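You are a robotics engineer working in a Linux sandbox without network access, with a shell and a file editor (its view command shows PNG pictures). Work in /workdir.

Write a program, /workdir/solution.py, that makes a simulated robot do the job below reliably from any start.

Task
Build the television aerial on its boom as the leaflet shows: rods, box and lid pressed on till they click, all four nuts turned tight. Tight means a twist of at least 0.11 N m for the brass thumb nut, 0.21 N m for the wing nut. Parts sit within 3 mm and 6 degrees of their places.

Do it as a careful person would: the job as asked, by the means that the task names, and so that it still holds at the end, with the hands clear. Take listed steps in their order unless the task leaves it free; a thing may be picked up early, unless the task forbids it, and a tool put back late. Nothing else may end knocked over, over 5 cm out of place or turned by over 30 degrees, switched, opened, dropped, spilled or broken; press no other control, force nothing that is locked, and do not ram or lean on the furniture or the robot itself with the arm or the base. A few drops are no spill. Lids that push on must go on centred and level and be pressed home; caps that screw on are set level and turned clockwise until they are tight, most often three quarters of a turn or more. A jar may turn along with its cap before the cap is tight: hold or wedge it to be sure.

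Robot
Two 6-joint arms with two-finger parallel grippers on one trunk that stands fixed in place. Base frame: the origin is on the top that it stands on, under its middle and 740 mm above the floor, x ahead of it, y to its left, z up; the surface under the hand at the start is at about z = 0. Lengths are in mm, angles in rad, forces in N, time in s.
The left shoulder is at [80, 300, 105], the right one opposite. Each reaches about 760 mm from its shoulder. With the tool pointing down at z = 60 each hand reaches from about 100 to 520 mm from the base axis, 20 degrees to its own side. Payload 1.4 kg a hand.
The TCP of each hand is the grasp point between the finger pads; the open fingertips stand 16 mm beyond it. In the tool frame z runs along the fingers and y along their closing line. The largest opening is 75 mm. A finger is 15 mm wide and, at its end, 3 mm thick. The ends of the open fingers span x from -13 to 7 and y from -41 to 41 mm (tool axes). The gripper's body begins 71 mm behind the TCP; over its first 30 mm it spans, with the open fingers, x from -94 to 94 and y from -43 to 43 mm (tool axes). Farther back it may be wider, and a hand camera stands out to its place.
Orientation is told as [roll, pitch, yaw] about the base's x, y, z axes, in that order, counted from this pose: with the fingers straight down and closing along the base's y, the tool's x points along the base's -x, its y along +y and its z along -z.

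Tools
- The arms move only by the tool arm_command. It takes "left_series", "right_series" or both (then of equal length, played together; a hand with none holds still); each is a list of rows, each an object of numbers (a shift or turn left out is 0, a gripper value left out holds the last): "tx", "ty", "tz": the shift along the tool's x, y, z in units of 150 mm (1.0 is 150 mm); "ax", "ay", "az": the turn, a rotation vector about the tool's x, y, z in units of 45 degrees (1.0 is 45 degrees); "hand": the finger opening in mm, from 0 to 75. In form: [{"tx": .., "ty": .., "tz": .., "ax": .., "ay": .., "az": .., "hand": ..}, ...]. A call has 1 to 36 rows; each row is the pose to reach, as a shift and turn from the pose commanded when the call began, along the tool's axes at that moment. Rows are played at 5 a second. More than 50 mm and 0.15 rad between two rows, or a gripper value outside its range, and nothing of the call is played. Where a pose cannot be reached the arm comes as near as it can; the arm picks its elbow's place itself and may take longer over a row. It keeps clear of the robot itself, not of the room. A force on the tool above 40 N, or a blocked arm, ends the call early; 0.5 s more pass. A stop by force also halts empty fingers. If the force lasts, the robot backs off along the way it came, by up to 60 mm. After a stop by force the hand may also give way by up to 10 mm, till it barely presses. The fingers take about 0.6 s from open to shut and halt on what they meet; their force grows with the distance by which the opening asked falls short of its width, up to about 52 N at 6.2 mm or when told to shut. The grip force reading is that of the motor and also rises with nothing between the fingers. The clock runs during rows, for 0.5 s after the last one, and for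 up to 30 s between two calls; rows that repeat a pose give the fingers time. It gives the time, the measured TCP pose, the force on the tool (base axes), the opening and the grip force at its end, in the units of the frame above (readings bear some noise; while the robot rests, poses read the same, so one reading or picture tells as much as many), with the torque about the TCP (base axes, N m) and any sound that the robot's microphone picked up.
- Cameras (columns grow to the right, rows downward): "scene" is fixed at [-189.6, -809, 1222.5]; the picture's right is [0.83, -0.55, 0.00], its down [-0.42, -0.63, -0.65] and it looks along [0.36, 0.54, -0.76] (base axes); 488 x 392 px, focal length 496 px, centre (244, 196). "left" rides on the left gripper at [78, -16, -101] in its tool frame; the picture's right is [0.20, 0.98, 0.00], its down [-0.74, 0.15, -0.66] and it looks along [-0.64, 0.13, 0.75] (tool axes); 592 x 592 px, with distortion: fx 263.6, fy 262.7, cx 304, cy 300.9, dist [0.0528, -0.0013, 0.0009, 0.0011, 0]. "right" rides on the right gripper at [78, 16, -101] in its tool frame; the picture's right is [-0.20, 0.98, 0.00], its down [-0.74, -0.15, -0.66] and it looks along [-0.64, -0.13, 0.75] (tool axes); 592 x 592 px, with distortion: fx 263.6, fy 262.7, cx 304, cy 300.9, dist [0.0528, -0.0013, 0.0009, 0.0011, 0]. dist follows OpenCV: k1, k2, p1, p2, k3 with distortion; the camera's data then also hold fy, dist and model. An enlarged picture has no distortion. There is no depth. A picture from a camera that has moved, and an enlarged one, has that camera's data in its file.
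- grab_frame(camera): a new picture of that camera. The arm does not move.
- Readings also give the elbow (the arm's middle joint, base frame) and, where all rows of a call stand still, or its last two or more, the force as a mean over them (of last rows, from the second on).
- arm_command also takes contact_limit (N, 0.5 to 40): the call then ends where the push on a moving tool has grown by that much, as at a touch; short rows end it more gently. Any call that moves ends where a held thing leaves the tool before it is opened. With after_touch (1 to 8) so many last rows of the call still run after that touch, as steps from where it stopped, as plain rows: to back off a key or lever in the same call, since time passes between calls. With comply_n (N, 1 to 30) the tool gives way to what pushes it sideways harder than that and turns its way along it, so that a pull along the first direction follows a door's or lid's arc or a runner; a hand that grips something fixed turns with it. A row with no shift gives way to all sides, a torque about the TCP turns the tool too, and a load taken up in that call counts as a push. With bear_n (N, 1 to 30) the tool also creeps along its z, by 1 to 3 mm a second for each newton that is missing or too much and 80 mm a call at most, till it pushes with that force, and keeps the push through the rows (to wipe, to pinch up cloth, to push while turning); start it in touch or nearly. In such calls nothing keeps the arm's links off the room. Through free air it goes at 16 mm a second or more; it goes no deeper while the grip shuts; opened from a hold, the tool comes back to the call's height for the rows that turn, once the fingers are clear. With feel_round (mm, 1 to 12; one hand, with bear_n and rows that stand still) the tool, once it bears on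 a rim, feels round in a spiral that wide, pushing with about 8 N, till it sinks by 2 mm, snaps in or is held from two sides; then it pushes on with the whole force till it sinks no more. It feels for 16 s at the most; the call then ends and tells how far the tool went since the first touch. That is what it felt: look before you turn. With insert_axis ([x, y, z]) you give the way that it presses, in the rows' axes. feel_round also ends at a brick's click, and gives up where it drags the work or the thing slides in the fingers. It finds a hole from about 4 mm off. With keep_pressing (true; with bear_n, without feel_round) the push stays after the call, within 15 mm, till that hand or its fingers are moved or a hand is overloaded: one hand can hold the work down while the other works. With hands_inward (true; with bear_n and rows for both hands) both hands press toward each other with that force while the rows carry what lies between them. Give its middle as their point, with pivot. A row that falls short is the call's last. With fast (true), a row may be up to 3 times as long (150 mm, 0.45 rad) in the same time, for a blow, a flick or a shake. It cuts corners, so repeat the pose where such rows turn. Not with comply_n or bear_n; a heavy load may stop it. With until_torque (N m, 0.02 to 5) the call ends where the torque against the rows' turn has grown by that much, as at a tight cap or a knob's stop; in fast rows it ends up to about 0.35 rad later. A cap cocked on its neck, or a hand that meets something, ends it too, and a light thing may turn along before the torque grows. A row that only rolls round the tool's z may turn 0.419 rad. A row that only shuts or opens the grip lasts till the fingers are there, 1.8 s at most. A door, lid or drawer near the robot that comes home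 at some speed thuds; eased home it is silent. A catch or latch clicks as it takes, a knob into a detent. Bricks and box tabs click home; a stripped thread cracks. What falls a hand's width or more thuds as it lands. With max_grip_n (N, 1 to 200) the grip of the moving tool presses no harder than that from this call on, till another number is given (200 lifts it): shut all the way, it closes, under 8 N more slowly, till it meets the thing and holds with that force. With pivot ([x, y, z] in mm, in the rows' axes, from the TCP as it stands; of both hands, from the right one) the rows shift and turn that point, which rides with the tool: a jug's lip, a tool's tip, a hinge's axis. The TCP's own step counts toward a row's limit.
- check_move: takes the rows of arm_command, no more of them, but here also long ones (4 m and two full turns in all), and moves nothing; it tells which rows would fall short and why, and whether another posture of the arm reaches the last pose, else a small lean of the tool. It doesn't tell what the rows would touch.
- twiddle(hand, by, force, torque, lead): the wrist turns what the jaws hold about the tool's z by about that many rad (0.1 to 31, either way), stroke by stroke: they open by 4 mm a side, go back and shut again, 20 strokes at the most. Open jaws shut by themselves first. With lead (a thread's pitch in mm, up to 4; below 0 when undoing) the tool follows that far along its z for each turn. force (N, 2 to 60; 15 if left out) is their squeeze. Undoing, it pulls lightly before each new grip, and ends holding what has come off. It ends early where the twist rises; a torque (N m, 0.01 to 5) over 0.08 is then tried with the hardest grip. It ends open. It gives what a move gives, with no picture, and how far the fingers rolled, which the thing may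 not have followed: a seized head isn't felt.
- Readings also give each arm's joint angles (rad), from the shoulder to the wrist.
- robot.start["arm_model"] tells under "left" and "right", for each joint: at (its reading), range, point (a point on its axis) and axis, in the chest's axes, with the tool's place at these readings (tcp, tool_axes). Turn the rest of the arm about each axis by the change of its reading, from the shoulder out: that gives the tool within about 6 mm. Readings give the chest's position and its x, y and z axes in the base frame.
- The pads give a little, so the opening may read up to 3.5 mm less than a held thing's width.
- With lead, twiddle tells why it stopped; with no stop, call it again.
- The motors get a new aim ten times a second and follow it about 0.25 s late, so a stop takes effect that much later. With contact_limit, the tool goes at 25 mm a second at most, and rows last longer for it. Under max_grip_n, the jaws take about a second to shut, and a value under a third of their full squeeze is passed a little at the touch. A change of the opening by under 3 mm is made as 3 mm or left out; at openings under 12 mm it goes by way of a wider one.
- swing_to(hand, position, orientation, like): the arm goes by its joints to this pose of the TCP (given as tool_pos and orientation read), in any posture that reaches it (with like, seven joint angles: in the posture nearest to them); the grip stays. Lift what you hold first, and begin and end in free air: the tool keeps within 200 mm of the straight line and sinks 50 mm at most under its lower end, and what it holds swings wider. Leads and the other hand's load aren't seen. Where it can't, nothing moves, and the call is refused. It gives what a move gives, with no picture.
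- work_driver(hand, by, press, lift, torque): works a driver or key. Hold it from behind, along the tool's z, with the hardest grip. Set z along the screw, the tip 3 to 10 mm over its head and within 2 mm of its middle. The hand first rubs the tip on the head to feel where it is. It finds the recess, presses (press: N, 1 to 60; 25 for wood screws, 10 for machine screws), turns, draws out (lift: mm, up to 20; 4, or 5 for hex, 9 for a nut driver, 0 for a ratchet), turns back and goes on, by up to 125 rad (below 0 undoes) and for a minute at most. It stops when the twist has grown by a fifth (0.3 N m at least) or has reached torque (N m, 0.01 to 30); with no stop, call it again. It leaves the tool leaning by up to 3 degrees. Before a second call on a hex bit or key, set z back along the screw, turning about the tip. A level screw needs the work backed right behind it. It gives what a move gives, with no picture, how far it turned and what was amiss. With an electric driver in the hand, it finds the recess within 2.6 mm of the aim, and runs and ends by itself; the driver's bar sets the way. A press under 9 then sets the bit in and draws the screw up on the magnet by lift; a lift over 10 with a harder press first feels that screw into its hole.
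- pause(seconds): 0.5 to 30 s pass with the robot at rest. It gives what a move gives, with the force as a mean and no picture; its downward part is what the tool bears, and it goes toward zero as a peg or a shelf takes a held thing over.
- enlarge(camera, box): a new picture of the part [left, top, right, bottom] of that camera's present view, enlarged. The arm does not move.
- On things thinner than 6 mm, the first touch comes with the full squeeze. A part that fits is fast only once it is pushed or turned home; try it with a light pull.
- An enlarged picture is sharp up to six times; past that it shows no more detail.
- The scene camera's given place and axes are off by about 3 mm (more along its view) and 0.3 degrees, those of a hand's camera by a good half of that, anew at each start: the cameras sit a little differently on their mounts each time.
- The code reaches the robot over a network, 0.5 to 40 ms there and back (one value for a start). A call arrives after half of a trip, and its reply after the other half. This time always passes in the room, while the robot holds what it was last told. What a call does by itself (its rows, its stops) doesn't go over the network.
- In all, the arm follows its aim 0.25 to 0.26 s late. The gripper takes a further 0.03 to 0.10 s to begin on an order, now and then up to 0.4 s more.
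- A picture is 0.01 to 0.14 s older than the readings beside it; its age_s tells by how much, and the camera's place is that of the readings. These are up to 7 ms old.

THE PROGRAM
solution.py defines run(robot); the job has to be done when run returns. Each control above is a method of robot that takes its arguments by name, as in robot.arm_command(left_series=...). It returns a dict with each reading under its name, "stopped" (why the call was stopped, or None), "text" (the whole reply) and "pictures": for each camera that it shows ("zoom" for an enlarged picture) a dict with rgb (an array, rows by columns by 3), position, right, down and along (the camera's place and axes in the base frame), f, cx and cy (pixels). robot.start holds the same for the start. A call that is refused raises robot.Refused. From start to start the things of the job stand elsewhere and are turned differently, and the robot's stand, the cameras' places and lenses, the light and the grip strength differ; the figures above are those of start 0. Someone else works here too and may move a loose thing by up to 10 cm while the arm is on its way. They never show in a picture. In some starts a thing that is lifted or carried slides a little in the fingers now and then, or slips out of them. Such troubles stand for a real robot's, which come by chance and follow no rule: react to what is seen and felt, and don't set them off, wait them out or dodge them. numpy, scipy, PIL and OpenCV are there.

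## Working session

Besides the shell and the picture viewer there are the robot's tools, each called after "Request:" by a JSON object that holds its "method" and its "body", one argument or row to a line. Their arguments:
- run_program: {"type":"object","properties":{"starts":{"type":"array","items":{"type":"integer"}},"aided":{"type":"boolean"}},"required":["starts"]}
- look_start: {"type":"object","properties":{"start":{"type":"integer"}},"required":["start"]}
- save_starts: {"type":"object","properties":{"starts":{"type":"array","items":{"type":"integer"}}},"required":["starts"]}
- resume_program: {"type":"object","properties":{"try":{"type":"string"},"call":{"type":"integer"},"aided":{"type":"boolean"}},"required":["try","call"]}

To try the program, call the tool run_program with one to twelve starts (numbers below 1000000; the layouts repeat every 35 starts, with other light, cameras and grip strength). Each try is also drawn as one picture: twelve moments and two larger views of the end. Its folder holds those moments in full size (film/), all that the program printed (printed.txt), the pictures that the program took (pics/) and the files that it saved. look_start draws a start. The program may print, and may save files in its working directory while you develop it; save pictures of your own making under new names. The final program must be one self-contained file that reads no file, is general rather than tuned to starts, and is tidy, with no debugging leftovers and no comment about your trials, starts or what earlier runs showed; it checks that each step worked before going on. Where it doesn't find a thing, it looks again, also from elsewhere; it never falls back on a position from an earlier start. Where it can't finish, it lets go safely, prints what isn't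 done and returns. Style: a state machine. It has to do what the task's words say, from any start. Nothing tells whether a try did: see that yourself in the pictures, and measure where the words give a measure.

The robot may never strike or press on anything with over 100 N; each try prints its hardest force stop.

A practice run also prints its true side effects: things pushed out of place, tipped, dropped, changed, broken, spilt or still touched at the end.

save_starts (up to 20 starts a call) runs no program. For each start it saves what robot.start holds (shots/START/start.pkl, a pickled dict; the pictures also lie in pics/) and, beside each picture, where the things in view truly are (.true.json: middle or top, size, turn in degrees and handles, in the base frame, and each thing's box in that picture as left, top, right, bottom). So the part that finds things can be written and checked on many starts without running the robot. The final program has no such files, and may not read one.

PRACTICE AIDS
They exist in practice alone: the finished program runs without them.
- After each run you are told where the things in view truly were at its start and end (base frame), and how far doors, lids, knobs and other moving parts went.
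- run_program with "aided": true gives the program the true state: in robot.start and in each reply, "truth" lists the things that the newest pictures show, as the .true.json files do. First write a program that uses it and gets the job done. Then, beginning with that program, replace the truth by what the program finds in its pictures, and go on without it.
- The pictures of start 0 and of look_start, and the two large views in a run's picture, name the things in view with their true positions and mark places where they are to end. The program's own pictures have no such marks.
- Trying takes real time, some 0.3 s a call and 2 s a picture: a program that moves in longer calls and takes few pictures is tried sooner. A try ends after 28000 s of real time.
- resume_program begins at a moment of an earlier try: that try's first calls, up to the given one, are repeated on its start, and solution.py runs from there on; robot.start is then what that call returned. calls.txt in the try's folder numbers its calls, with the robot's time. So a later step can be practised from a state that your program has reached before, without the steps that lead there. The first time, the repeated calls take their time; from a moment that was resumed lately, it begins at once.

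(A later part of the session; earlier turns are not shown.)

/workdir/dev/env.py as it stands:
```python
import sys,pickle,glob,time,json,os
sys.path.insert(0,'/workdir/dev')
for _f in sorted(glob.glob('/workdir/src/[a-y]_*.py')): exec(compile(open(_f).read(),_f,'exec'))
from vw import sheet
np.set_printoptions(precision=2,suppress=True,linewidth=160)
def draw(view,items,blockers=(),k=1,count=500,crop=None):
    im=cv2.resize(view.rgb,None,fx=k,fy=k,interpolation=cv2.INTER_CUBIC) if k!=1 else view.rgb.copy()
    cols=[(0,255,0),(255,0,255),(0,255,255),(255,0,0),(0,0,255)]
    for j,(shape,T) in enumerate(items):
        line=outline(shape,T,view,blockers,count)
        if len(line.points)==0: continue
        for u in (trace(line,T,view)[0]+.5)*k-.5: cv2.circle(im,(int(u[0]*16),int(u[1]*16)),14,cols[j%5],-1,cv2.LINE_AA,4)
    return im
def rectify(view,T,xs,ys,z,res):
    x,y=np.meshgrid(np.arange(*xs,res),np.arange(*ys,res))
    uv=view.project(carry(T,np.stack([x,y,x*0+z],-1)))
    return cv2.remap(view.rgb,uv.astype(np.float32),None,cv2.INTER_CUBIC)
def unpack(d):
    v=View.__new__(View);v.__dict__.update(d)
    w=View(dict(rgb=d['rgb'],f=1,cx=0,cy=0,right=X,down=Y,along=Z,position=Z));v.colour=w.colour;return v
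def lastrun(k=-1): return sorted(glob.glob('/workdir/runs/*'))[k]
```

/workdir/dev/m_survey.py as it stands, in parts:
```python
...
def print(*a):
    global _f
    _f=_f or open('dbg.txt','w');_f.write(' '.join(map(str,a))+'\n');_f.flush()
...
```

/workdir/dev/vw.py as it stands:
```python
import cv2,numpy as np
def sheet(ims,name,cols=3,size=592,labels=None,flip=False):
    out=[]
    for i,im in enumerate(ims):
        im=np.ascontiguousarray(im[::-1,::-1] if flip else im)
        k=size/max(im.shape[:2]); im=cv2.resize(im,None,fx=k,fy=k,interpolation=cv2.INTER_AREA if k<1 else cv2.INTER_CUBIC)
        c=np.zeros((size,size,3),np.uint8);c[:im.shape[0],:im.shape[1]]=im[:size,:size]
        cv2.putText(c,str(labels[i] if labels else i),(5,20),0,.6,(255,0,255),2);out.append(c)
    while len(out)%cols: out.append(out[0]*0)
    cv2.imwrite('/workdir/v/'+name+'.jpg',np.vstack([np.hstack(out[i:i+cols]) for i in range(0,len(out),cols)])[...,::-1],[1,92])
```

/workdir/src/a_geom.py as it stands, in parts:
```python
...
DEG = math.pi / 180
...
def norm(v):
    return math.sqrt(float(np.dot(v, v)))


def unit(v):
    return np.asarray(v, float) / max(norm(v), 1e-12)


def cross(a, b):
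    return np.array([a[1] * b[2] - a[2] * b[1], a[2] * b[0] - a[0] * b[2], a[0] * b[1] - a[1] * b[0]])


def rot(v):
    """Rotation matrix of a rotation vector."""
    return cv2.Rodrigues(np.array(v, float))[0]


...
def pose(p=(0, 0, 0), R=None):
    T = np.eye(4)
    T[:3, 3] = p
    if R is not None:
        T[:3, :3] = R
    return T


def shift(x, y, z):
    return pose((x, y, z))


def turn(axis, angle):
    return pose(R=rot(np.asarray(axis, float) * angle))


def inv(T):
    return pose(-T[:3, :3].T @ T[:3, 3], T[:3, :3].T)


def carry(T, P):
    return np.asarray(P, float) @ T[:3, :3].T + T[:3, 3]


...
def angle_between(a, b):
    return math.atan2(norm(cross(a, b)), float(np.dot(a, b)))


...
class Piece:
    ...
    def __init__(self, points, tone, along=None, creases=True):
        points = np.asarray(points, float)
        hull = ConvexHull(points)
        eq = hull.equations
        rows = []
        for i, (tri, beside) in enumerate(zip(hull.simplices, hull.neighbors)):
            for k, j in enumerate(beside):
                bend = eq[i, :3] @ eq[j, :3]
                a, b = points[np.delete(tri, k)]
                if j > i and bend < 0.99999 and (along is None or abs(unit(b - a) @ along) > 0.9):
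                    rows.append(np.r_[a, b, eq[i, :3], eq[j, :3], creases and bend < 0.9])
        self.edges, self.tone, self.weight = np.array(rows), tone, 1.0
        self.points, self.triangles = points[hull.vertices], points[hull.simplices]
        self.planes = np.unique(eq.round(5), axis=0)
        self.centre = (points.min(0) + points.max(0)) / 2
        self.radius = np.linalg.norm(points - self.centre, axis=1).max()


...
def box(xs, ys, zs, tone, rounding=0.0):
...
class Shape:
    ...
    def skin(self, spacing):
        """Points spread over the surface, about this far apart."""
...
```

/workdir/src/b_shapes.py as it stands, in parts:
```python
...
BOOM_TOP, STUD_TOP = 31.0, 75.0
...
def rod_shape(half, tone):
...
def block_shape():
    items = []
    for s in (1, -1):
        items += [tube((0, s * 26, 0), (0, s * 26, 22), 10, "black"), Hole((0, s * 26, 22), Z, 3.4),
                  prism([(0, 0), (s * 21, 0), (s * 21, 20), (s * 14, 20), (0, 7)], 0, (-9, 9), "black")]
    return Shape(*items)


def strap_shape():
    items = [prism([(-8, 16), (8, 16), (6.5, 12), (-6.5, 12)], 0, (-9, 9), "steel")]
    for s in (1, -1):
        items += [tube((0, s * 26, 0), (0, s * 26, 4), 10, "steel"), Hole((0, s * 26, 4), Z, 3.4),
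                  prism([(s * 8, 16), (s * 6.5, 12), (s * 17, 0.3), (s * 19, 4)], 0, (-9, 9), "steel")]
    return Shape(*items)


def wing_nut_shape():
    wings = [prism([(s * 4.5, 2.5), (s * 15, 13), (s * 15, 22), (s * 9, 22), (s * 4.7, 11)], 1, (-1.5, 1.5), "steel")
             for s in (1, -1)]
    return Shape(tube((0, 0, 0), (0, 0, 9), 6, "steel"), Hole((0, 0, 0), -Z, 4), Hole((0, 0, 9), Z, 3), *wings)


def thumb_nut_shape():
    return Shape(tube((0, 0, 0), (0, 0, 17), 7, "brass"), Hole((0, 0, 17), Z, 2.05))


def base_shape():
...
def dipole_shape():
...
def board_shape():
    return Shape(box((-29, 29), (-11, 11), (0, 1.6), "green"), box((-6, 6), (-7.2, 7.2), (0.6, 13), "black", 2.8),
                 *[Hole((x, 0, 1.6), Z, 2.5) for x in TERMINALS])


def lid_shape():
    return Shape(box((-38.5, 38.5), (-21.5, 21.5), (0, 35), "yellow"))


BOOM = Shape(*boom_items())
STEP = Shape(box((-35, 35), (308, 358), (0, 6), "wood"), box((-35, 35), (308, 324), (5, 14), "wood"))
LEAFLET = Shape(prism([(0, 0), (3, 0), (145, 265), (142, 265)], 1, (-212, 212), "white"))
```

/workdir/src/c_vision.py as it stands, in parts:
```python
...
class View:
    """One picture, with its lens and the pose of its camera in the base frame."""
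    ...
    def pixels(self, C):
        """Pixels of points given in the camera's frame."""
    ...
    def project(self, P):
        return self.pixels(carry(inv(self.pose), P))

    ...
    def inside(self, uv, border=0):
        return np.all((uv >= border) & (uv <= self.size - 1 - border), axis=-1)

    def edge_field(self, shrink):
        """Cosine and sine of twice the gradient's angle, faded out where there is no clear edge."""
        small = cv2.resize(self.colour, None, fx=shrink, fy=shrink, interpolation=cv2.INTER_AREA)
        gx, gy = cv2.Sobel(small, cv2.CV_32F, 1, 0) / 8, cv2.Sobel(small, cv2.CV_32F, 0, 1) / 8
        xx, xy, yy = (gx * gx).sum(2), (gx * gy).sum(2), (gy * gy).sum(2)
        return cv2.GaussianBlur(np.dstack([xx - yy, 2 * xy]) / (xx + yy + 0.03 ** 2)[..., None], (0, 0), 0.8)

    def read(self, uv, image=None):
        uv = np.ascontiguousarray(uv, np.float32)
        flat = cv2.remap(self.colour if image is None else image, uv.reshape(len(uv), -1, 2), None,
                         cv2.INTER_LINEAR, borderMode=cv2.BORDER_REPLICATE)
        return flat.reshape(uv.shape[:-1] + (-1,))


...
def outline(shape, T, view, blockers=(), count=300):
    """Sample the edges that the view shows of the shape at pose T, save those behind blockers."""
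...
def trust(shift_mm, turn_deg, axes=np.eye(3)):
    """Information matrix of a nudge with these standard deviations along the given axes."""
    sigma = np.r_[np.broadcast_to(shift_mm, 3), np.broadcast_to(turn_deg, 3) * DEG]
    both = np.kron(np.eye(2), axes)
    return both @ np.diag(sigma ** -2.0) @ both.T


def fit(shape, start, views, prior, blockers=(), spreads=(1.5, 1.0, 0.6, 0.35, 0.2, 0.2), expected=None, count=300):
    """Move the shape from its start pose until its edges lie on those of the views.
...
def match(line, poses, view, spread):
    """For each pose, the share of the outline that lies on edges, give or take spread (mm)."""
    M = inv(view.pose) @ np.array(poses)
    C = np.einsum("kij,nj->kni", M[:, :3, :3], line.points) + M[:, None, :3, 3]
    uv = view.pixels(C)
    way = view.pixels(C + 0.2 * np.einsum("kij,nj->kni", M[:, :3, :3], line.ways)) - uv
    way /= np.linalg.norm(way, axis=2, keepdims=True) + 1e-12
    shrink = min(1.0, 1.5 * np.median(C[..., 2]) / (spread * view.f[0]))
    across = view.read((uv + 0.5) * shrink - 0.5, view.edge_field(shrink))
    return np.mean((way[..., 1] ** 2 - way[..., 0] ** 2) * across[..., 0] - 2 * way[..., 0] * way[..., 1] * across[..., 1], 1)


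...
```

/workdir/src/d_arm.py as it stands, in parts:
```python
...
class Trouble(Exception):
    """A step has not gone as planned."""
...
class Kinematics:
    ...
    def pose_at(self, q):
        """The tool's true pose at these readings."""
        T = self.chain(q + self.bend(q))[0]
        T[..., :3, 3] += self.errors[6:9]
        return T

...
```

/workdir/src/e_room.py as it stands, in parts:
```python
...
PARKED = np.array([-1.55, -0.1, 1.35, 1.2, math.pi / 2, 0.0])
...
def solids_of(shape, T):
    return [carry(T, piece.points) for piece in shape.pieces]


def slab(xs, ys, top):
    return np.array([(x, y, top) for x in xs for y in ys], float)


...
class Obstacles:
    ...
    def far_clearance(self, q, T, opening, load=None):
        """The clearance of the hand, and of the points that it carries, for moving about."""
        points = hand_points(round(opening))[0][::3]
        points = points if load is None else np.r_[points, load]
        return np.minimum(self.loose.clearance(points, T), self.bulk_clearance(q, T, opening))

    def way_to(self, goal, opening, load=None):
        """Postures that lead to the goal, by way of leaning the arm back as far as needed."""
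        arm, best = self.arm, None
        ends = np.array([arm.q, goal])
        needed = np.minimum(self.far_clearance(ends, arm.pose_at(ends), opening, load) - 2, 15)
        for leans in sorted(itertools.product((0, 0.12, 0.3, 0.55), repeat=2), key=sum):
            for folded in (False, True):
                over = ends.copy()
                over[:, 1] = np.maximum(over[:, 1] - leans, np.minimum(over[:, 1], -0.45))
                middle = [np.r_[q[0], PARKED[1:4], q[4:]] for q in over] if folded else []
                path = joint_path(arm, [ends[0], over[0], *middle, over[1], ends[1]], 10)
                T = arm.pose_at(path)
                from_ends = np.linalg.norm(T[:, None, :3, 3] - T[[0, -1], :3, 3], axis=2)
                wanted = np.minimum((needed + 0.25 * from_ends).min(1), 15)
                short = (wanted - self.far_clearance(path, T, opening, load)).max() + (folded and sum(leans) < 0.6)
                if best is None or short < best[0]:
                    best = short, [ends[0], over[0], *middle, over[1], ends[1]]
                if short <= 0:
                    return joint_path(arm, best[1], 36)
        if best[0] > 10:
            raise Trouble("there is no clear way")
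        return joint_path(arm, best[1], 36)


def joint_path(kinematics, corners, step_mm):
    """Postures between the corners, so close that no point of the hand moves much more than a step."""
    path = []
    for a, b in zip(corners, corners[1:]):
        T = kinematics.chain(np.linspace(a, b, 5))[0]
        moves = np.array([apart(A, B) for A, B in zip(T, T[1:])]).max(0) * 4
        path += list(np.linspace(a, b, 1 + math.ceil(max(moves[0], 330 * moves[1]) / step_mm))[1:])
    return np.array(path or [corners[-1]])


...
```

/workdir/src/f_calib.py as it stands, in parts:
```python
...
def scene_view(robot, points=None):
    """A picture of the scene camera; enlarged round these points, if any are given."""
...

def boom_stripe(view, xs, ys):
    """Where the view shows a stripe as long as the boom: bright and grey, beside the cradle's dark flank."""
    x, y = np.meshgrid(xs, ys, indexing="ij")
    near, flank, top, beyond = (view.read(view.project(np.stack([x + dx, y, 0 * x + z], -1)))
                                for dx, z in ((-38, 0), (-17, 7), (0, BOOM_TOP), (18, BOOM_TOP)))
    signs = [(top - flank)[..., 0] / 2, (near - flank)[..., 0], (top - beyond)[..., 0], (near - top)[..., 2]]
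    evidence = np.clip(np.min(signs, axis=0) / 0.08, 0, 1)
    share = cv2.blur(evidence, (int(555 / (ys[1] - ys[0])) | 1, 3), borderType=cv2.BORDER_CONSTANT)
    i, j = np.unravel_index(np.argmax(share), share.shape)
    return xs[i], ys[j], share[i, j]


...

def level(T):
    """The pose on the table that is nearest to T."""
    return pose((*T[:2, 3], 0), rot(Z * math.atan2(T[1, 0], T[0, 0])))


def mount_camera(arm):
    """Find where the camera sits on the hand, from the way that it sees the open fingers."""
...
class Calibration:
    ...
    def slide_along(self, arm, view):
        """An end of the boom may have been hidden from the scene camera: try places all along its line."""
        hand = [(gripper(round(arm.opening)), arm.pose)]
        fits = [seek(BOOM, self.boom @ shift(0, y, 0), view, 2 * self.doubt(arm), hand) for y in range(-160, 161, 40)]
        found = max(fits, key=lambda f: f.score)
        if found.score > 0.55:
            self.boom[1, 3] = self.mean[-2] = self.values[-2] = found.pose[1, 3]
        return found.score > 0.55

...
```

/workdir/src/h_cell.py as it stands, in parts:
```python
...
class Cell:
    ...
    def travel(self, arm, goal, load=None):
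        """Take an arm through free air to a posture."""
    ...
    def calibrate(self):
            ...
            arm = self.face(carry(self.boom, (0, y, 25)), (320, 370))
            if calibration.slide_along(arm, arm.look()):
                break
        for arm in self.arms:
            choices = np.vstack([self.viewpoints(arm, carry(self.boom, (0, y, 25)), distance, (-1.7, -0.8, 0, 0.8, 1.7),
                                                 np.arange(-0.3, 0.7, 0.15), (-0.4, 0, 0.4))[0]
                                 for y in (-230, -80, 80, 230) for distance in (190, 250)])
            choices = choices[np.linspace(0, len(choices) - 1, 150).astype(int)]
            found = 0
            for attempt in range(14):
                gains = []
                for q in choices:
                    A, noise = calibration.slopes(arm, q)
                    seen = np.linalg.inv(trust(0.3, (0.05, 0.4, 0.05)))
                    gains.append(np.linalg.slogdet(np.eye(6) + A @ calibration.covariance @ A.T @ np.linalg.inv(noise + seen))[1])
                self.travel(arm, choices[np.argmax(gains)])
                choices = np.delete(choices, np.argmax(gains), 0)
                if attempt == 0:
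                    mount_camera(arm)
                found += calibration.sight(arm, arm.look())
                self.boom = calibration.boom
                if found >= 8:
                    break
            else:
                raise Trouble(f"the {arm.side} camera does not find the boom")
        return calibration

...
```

View /workdir/v/a.jpg

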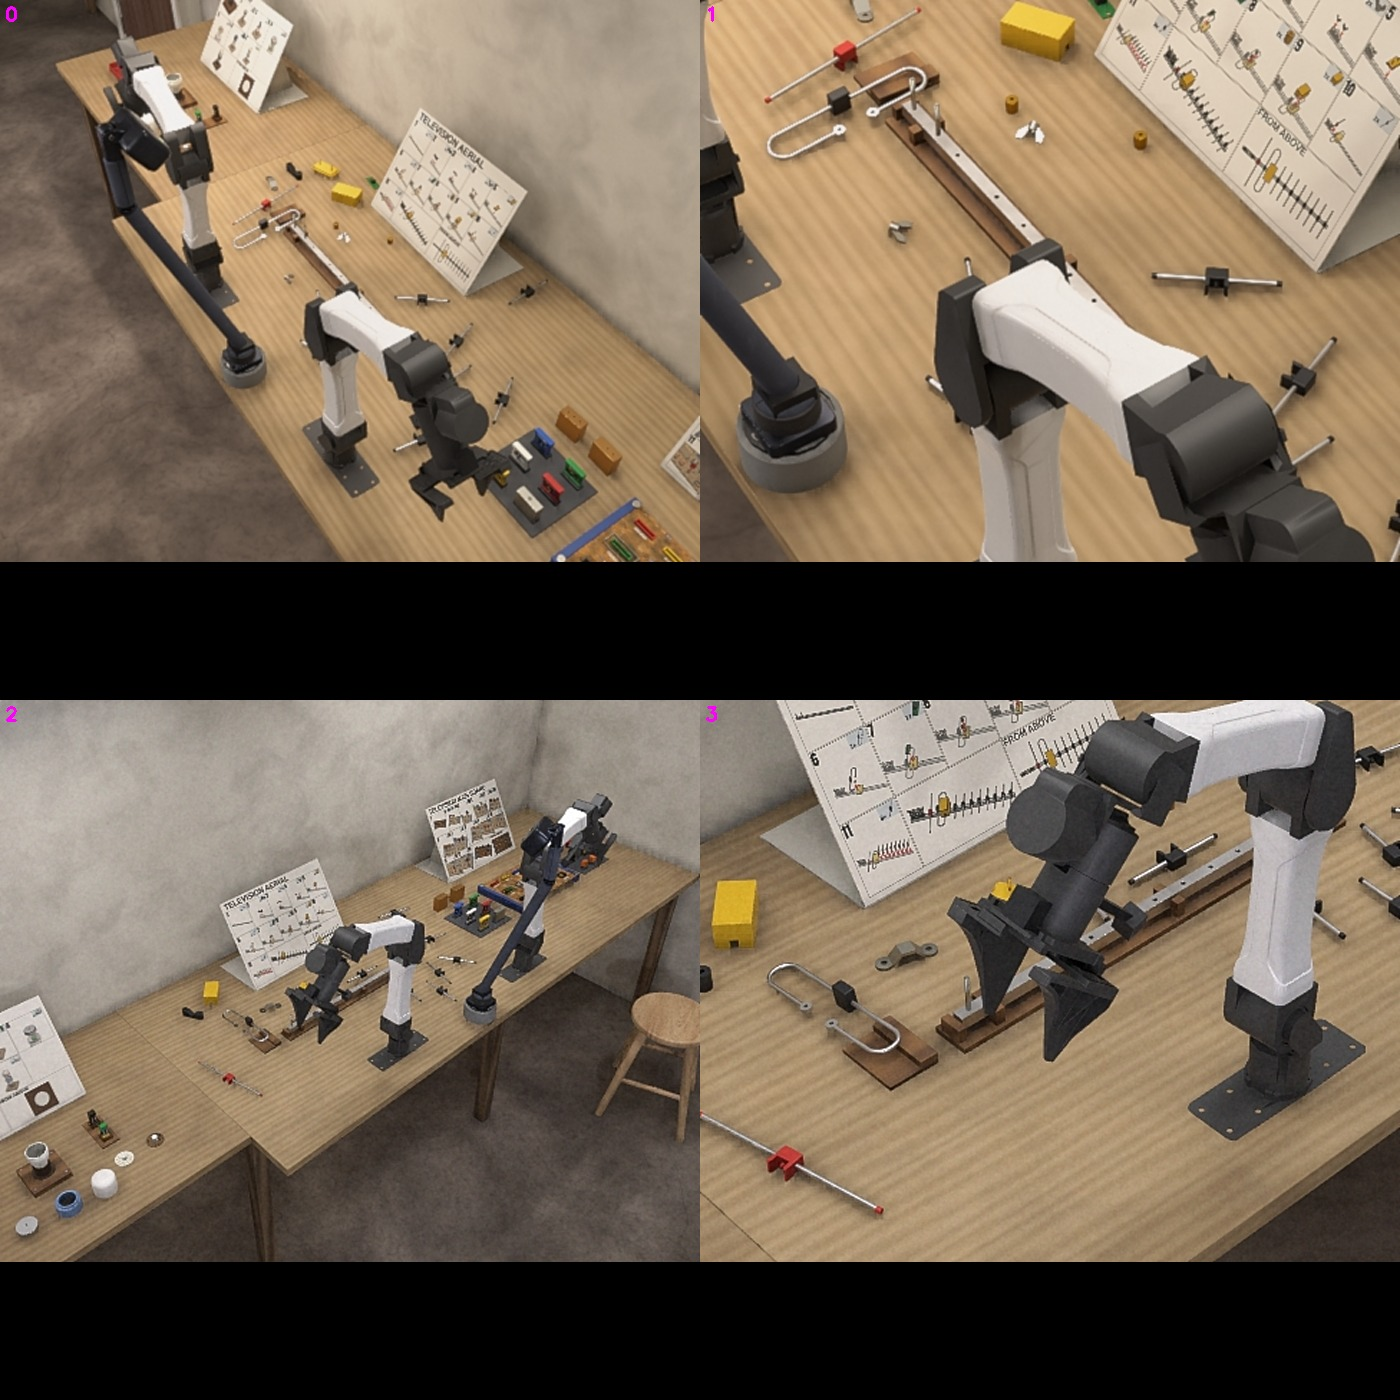

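```bash
cd /workdir && python - <<'E'
p='src/f_calib.py';s=open(p).read()
a=s.index('def boom_stripe');b=s.index('def level')
s=s[:a]+'''def boom_stripe(views, xs, ys):
    """Where the views show a bright grey stripe as long as the boom, beside the cradle's dark flank.

    Bare table counts against a place, and what is hidden by an arm does not count."""
    x, y = np.meshgrid(xs, ys, indexing="ij")
    stripe = bare = np.zeros(x.shape)
    for view in views:
        spots = [view.project(np.stack([x + dx, y, 0 * x + z], -1))
                 for dx, z in ((-38, 0), (-17, 7), (0, BOOM_TOP), (18, BOOM_TOP))]
        near, flank, top, beyond = (view.read(uv) for uv in spots)
        signs = [(top - flank)[..., 0] / 2, (near - flank)[..., 0], (top - beyond)[..., 0], (near - top)[..., 2]]
        stripe = np.maximum(stripe, np.clip(np.min(signs, axis=0) / 0.08, 0, 1) * view.inside(spots[2]))
        bare = np.maximum(bare, (np.minimum(top, flank)[..., 2] > 0.15) * view.inside(spots[2]))
    share = cv2.blur(stripe - 0.5 * bare * (1 - stripe), (int(555 / (ys[1] - ys[0])) | 1, 3), borderType=cv2.BORDER_CONSTANT)
    i, j = np.unravel_index(np.argmax(share), share.shape)
    return xs[i], ys[j], share[i, j]


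def find_boom(robot):
    """The boom's rough pose from the scene camera, and the share of its length that shows there."""
    views = [View(robot.start["pictures"]["scene"]), scene_view(robot)]
    x, y, _ = boom_stripe(views, np.arange(150, 520, 2.0), np.arange(-900, 900, 4.0))
    views[1] = scene_view(robot, slab((x - 60, x + 60), (y - 450, y + 450), 0))
    x, y, share = boom_stripe(views, x + np.arange(-20, 20, 1.5), y + np.arange(-550, 550, 2.0))
    return shift(x, y, 0), share


'''+s[b:]
s=s.replace('''        if found.score > 0.55:
            self.boom[1, 3] =''','''        if found.score > 0.55 and abs(found.pose[1, 3] - self.boom[1, 3]) > 35:
            self.boom[1, 3] =''')
open(p,'w').write(s)
p='src/e_room.py';s=open(p).read()
a=s.index('    def way_to');b=s.index('def joint_path')
s=s[:a]+'''    def routes(self, start, goal):
        """Corner postures of the ways to try: leaning the arm back more and more, then by a detour."""
        def raised(q, lean):
            return np.r_[q[0], max(q[1] - lean, min(q[1], -0.45)), q[2:]]

        leans = sorted(itertools.product((0, 0.12, 0.3, 0.55), repeat=2), key=sum)
        for a, b in leans:
            yield [start, raised(start, a), raised(goal, b), goal]
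        dice = np.random.default_rng(0)
        for k in range(150):
            a, b = leans[k % len(leans)]
            first, last = raised(start, a), raised(goal, b)
            middle = np.r_[0.0, PARKED[1:]] if k % 3 else (first + last) / 2
            vias = [np.where(dice.random(6) < 0.5, q, middle + dice.normal(0, 0.002 * k, 6)) for q in (first, last)]
            yield [start, first, *np.clip(vias, self.arm.limits[0] + 0.05, self.arm.limits[1] - 0.05), last, goal]

    def way_to(self, goal, opening, load=None):
        """Postures that lead to the goal, clear of everything."""
        arm, best = self.arm, (math.inf, None)
        ends = np.array([arm.q, goal])
        needed = np.clip(self.far_clearance(ends, arm.pose_at(ends), opening, load) - 2, -80, 15)
        for corners in self.routes(*ends):
            path = joint_path(arm, corners, 10)
            T = arm.pose_at(path)
            from_ends = np.linalg.norm(T[:, None, :3, 3] - T[[0, -1], :3, 3], axis=2)
            wanted = np.minimum((needed + 0.25 * from_ends).min(1), 15)
            short = (wanted - self.far_clearance(path, T, opening, load))[from_ends.min(1) > 8].max(initial=0)
            best = min(best, (short, corners), key=lambda item: item[0])
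            if short <= 0:
                break
        if best[0] > 10:
            raise Trouble("there is no clear way")
        return joint_path(arm, best[1], 36)


'''+s[b:]
open(p,'w').write(s)
p='src/h_cell.py';s=open(p).read()
s=s.replace('''                self.travel(arm, choices[np.argmax(gains)])
                choices = np.delete(choices, np.argmax(gains), 0)
                if attempt == 0:
                    mount_camera(arm)
''','''                goal, choices = choices[np.argmax(gains)], np.delete(choices, np.argmax(gains), 0)
                try:
                    self.travel(arm, goal)
                except Trouble:
                    continue
                mounted = mounted or mount_camera(arm)
''').replace('''            found = 0
''','''            found, mounted = 0, False
''').replace("for attempt in range(14):","for _ in range(20):")
open(p,'w').write(s)
E
cd dev && cat > t22.py <<'E'
from env import *
def lv(f):
    j=json.load(open(f[:-4]+'.json'));j['rgb']=cv2.imread(f)[...,::-1];return View(j)
for s in (0,2,3,8,14,16):
    fs=sorted(glob.glob(f'/workdir/runs/016_start{s}/pics/*.png'))
    print(s,boom_stripe([lv(fs[2]),lv(fs[3])],np.arange(150, 520, 2.0), np.arange(-900, 900, 4.0)),boom_stripe([lv(fs[2]),lv(fs[4])],np.arange(150, 520, 1.5), np.arange(-900, 900, 2.0)))
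for s in range(20):
    st=pickle.load(open(f'/workdir/shots/{s}/start.pkl','rb'))
    v=View(st['pictures']['scene'])
    x,y,sh=boom_stripe([v],np.arange(150, 520, 2.0), np.arange(-900, 900, 4.0));print(s,x,y,round(sh,2),end=' | ')
E
python t22.py 2>&1 | tail -12
```

```text
0 (np.float64(326.0), np.float64(32.0), np.float64(0.9970069823505209)) (np.float64(325.5), np.float64(32.0), np.float64(0.9958148134601102))
2 (np.float64(336.0), np.float64(52.0), np.float64(0.754331797736583)) (np.float64(336.0), np.float64(52.0), np.float64(0.7545730134362421))
3 (np.float64(324.0), np.float64(324.0), np.float64(0.9999999999999999)) (np.float64(325.5), np.float64(320.0), np.float64(0.9995413431908967))
8 (np.float64(340.0), np.float64(-180.0), np.float64(0.9907042491350242)) (np.float64(339.0), np.float64(-178.0), np.float64(0.9842323898264934))
14 (np.float64(312.0), np.float64(216.0), np.float64(0.6579958653463859)) (np.float64(312.0), np.float64(220.0), np.float64(0.6755140109299251))
16 (np.float64(328.0), np.float64(-184.0), np.float64(0.9995001620240063)) (np.float64(328.5), np.float64(-184.0), np.float64(0.9987968219316393))
0 326.0 32.0 0.68 | 1 326.0 -80.0 0.67 | 2 336.0 52.0 0.75 | 3 324.0 324.0 1.0 | 4 316.0 -180.0 1.0 | 5 326.0 -176.0 0.22 | 6 332.0 -80.0 0.8 | 7 326.0 24.0 0.6 | 8 338.0 -176.0 0.48 | 9 326.0 220.0 0.99 | 10 334.0 -80.0 0.63 | 11 324.0 -84.0 0.85 | 12 328.0 28.0 0.85 | 13 334.0 -80.0 0.83 | 14 312.0 216.0 0.54 | 15 316.0 20.0 0.9 | 16 328.0 -184.0 0.26 | 17 326.0 -40.0 0.78 | 18 336.0 -112.0 0.44 | 19 332.0 -80.0 0.66 | 
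```

```bash
cd /workdir/dev && cat >> env.py <<'E'
def survey(r):
    l=pickle.load(open(f'/workdir/runs/{r}/log.pkl','rb'));l['v']=[unpack(v[4]) for v in l['views']];return l
SURVEYS=['014_start1','015_start5','016_start0','016_start3','016_start8','016_start14']
E
cat > t23.py <<'E'
from env import *
ims=[]
for r in SURVEYS:
    l=survey(r);c=carry(l['boom'],(25,340,0))
    v=min([v for v in l['v'] if v.inside(v.project(c[None]),60).all()],key=lambda v:norm((v.pose[:3,3]-c)[:2]))
    print(carry(inv(l['boom']),v.pose[:3,3]))
    im=rectify(v,l['boom'],(-40,90),(270,400),6,.25)
    for k in range(-40,90,10): cv2.line(im,(int((k+40)*4),0),(int((k+40)*4),12 if k else 30),(0,0,255),1);cv2.line(im,(0,int((k+40)*4)),(12 if k!=-10 else 30,int((k+40)*4)),(0,0,255),1)
    ims.append(im)
sheet(ims,'a',3,520)
E
python t23.py
```

```text
[ 86.03 270.   284.3 ]
[-44.88 380.96 290.67]
[ 90.31 344.66 284.74]
[  7.35 229.08 284.6 ]
[-44.05 377.9  292.06]
[-12.53 227.82 285.67]
```

View /workdir/v/a.jpg

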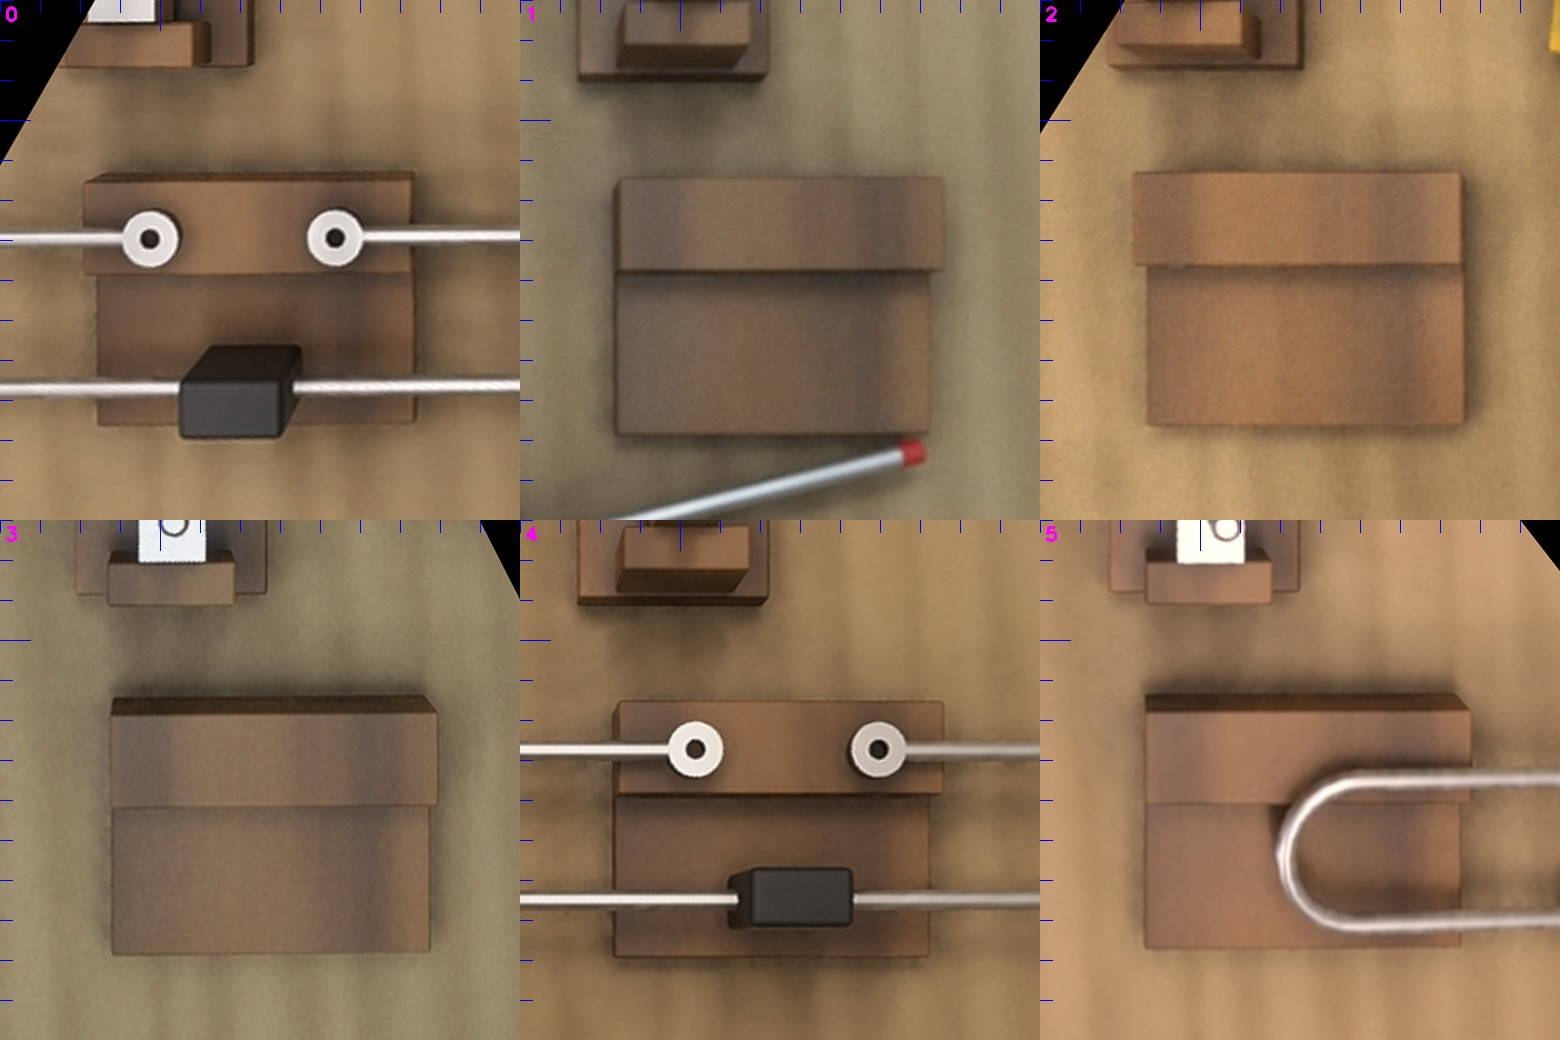

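```bash
cd /workdir && python - <<'E'
p='src/b_shapes.py';s=open(p).read()
s=s.replace('''STEP = Shape(box((-35, 35), (308, 358), (0, 6), "wood"), box((-35, 35), (308, 324), (5, 14), "wood"))''','''STEP = Shape(box((-15, 65), (315, 377), (0, 6), "wood"), box((-15, 65), (315, 338), (5, 14), "wood"))''')
open(p,'w').write(s)
p='src/a_geom.py';s=open(p).read()
s=s.replace('''        self.planes = np.unique(eq.round(5), axis=0)
''','''        self.planes, self.volume = np.unique(eq.round(5), axis=0), hull.volume
''')
open(p,'w').write(s)
p='src/c_vision.py';s=open(p).read()
s=s.replace('''    def edge_field(self, shrink):
        """Cosine and sine of twice the gradient's angle, faded out where there is no clear edge."""
''','''    @functools.lru_cache(8)
    def edge_field(self, shrink):
        """Cosine and sine of twice the gradient's angle, faded out where there is no clear edge."""
''')
s=s.replace('''    shrink = min(1.0, 1.5 * np.median(C[..., 2]) / (spread * view.f[0]))
''','''    shrink = min(1.0, 1.25 ** round(math.log(1.5 * max(np.median(C[..., 2]), 30) / (spread * view.f[0]), 1.25)))
''')
s=s.replace('''    def read(self, uv, image=None):''','''    def ground(self, uv, z):
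        """Where the lines of sight of these pixels come down to a height."""
        rays = self.rays(uv)
        return self.pose[:3, 3] + rays * ((z - self.pose[2, 3]) / np.minimum(rays[..., 2:], -0.05))

    def cover(self, solids):
        """Which pixels show any of these convex solids."""
        mask = np.zeros(self.size[::-1], np.uint8)
        for points in solids:
            rim = cv2.convexHull(np.rint(np.clip(self.project(points), -3000, 3000) * 4).astype(np.int32))
            cv2.fillConvexPoly(mask, rim, 1, shift=2)
        return mask

    def read(self, uv, image=None):''')
open(p,'w').write(s)
E
cat > dev/t24.py <<'E'
from env import *
def standout(view):
    small=cv2.resize(view.colour,(74,74),interpolation=cv2.INTER_AREA)
    table=np.median(small.reshape(-1,3)[small.reshape(-1,3)[:,2]>0.12],0)
    d=view.colour-table
    g=np.hypot(cv2.Sobel(view.colour,cv2.CV_32F,1,0),cv2.Sobel(view.colour,cv2.CV_32F,0,1))/8
    return d,g
ims=[]
for r,names in (('015_start5',('strap','wing')),('016_start0',('strap','wing')),('016_start14',('strap','wing')),('016_start8',('strap','wing'))):
    l=survey(r)
    for t in l['truth'].values():
        if not any(n in t['name'] for n in names): continue
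        c=np.array(t['centre']);v=min(zip(l['views'],l['v']),key=lambda a:norm(a[0][3]-c))[1]
        u,w=np.clip(v.project(c[None])[0].astype(int),90,500);sl=np.s_[w-90:w+90,u-90:u+90]
        d,g=standout(v)
        ims+=[v.rgb[sl],np.clip(np.dstack([np.linalg.norm(g,axis=2)/.06,np.abs(d[...,2])/.25,np.abs(d[...,1])/.25])*255,0,255).astype(np.uint8)[sl]]
sheet(ims,'a',6,270)
E
cd dev && python t24.py
```

```text
(no output)
```

View /workdir/v/a.jpg

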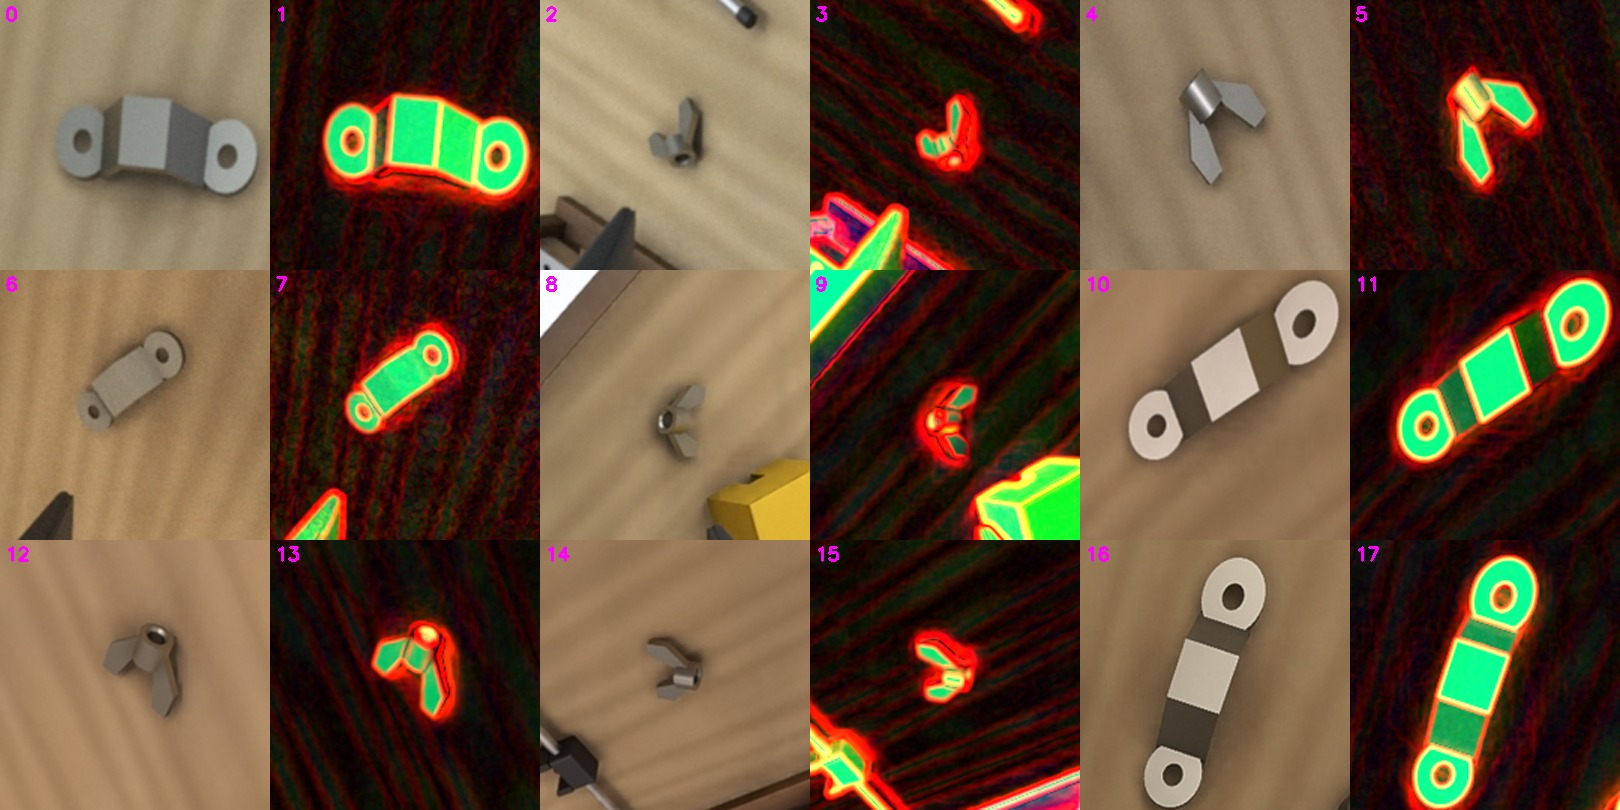

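```bash
cd /workdir && cat > src/g_parts.py <<'E'
# ---------------------------------------------------------------------------
# The kinds of parts, and telling them in a picture
# ---------------------------------------------------------------------------

DENSITY = {"metal": 2.7, "steel": 7.8, "brass": 8.5}
HALF_TURN = turn(Z, math.pi)


class Kind:
    """spins: in how many equal steps the part can be turned about its z and be the same."""

    def __init__(self, name, shape, count, colours, spins=2, core=(0, 0, 8)):
        self.name, self.shape, self.count, self.colours = name, shape, count, colours
        self.core = np.array(core, float)
        self.twins = [turn(Z, 2 * math.pi * k / spins) for k in range(spins)]
        self.skin = shape.skin(4)
        masses = [piece.volume * DENSITY.get(piece.tone, 1.2) for piece in shape.pieces]
        self.balance = np.average([piece.points.mean(0) for piece in shape.pieces], 0, masses)
        self.rests = self.find_rests()

    def find_rests(self):
        """The poses in which the part stays lying on a table, with its core over the origin."""
        points, rests, downs = self.shape.points, [], []
        planes = np.unique(ConvexHull(points).equations.round(3), axis=0)
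        for *down, offset in planes[np.argsort(planes[:, 2])]:
            down = unit(down)
            T = pose(R=rot(X * math.pi if down[2] > 0.9999 else unit(cross(down, -Z)) * angle_between(down, -Z)))
            P, balance = carry(T, points), carry(T, self.balance)
            foot = P[P[:, 2] < P[:, 2].min() + 0.15, :2] - balance[:2]
            steady = cv2.pointPolygonTest(cv2.convexHull(foot.astype(np.float32)), (0, 0), True)
            if steady > 0.1 * (balance[2] - P[:, 2].min()) and all(angle_between(down, d) > 0.2 for d in downs):
                downs += [twin[:3, :3] @ down for twin in self.twins]
                rests.append(shift(*-carry(T, self.core)[:2], -P[:, 2].min()) @ T)
        return rests


ROD = Kind("rod", rod_shape(64, "black"), 8, {"grey"}, core=(0, 0, 5))
REFLECTOR = Kind("reflector", rod_shape(115, "red"), 1, {"red"}, core=(0, 0, 5))
BLOCK = Kind("clamp block", block_shape(), 1, {"grey"}, core=(0, 0, 11))
STRAP = Kind("strap", strap_shape(), 1, {"grey"}, core=(0, 0, 6))
WING_NUT = Kind("wing nut", wing_nut_shape(), 2, {"grey"}, core=(0, 0, 9))
THUMB_NUT = Kind("thumb nut", thumb_nut_shape(), 2, {"yellow", "grey"}, spins=20, core=(0, 0, 8.5))
BASE = Kind("box base", base_shape(), 1, {"yellow"}, core=(0, 0, 4))
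DIPOLE = Kind("dipole", dipole_shape(), 1, {"grey"}, spins=1, core=(0, 0, 14))
BOARD = Kind("board", board_shape(), 1, {"green"}, core=(0, 0, 3))
LID = Kind("lid", lid_shape(), 1, {"yellow"}, core=(0, 0, 17.5))
KINDS = (BLOCK, STRAP, WING_NUT, BASE, DIPOLE, BOARD, THUMB_NUT, LID, REFLECTOR, ROD)


@dataclass(eq=False)
class Part:
    kind: Kind
    pose: np.ndarray
    score: float = 0.0
    held: bool = False
    mounted: bool = False

    @property
    def core(self):
        return carry(self.pose, self.kind.core)


@dataclass
class Spot:
    """A patch of a picture that is not bare table."""
    pixels: np.ndarray
    area: float             # mm2
    colour: str
    place: np.ndarray


def disc(radius):
    return cv2.getStructuringElement(cv2.MORPH_ELLIPSE, (2 * max(1, round(radius)) + 1,) * 2)


def find_spots(view, ignored):
    """The patches that differ from the wood and are thicker than a rod's tube, outside the ignored pixels."""
    samples = view.colour[::8, ::8][ignored[::8, ::8] == 0]
    if len(samples) < 100:
        return []
    off = view.colour - np.median(samples, axis=0)
    sharp = np.linalg.norm(np.hypot(cv2.Sobel(view.colour, -1, 1, 0), cv2.Sobel(view.colour, -1, 0, 1)), axis=2) / 8
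    odd = (sharp > 0.045) | (np.abs(off[..., 2]) > 0.14) | (np.abs(off[..., 1]) > 0.16)
    scale = view.f[0] / carry(inv(view.pose), view.ground(view.size / 2, 8))[2]
    odd = cv2.morphologyEx(odd.astype(np.uint8), cv2.MORPH_CLOSE, disc(1.5 * scale)) & (ignored == 0)
    count, labels = cv2.connectedComponents(cv2.morphologyEx(odd, cv2.MORPH_OPEN, disc(4.2 * scale + 1)))
    spots = []
    for label in range(1, count):
        v, u = np.nonzero(labels == label)
        _, red, yellow = off[v, u].T
        shares = {"red": np.mean(red > 0.4), "green": np.mean(red < -0.35), "yellow": np.mean(yellow > 0.25), "grey": 0.2}
        place = view.ground((u.mean(), v.mean()), 9)
        area = len(u) * (carry(inv(view.pose), place)[2] / view.f[0]) ** 2
        spots.append(Spot(np.c_[u, v], area, max(shares, key=shares.get), place))
    return sorted(spots, key=lambda spot: -spot.area)


def resting(T, slack=1.0):
    """The prior of a part that lies on the table."""
    return trust((8, 8, 1.2 * slack), (1.2 * slack, 1.2 * slack, 10))


def explains(kind, found, view, spot):
    """How well a fitted part accounts for a spot: by its edges, and by covering the spot."""
    shown = cv2.dilate(view.cover(solids_of(kind.shape, found.pose)), disc(3))
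    return found.score * shown[spot.pixels[:, 1], spot.pixels[:, 0]].mean() * min(1.0, found.seen / 60)


def recognise(view, spot, kinds, blockers, floor):
    """The parts that may be what shows at a spot, the likeliest first.  floor tells the height under a place."""
    middle, guesses = spot.pixels.mean(0), []
    offsets = [shift(x, y, 0) for x in (-6, -3, 0, 3, 6) for y in (-6, -3, 0, 3, 6)]
    for kind in kinds:
        spins = min(len(kind.twins), 2)
        for rest in kind.rests:
            place = view.ground(middle, floor + carry(rest, kind.core)[2])
            at = shift(*place[:2], floor)
            if not 0.3 < view.cover(solids_of(kind.shape, at @ rest)).sum() / len(spot.pixels) < 6:
                continue
            fine = np.linspace(-15, 15, 2 + int(kind.shape.radius / 7))[:-1] * DEG
            for yaw in np.arange(0, 360 / (spins if rest[2, 2] ** 2 > 0.99 else 1), 30) * DEG:
                line = outline(kind.shape, at @ turn(Z, yaw) @ rest, view, count=70)
                poses = np.array(offsets)[:, None] @ np.array([at @ turn(Z, yaw + a) @ rest for a in fine])
                if len(line.points) > 20:
                    scores = match(line, poses.reshape(-1, 4, 4), view, 2.0)
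                    guesses.append((scores.max(), kind, poses.reshape(-1, 4, 4)[np.argmax(scores)]))
    parts = []
    for _, kind, T in sorted(guesses, key=lambda guess: -guess[0]):
        if len(parts) < 6 and sum(part.kind is kind for part in parts) < 3:
            found = fit(kind.shape, T, [view], resting(T), blockers, (2.5, 1.8, 1.2, 0.7, 0.4, 0.3), count=150)
            parts.append(Part(kind, found.pose, explains(kind, found, view, spot)))
    return sorted(parts, key=lambda part: -part.score)


E
cat > dev/t25.py <<'E'
from env import *
for k in KINDS: print(k.name,k.balance,[(round(math.degrees(math.acos(np.clip(r[2,2],-1,1)))),round(r[2,3],1)) for r in k.rests])
E
cd dev && time python t25.py
```

```text
clamp block [ 0.    0.   10.26] [(0, np.float64(0.0)), (90, np.float64(10.1)), (180, np.float64(22.0))]
strap [0.   0.   6.51] [(0, np.float64(0.0)), (95, np.float64(10.4)), (180, np.float64(16.0))]
wing nut [ 0.   -0.    8.53] [(0, np.float64(0.0)), (109, np.float64(8.7)), (180, np.float64(22.0))]
box base [-0.    0.    3.72] [(0, np.float64(12.0)), (62, np.float64(18.9)), (122, np.float64(33.6)), (132, np.float64(18.2))]
dipole [  0.   -12.53  11.32] [(12, np.float64(1.2)), (90, np.float64(7.1)), (156, np.float64(27.8))]
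board [0.   0.   3.69] [(0, np.float64(0.0)), (113, np.float64(10.7)), (180, np.float64(13.1))]
thumb nut [ 0.  -0.   8.5] [(0, np.float64(0.0)), (90, np.float64(7.0)), (180, np.float64(17.0))]
lid [ 0.   0.  17.5] [(0, np.float64(0.0)), (90, np.float64(38.5)), (90, np.float64(21.5)), (180, np.float64(35.0))]
reflector [-0.    0.    5.09] [(0, np.float64(11.0)), (90, np.float64(8.0)), (180, np.float64(16.1))]
rod [-0.    0.    5.12] [(0, np.float64(11.0)), (90, np.float64(8.0)), (180, np.float64(16.1))]
real	0m1.607s
user	0m1.747s
sys	0m0.060s
```

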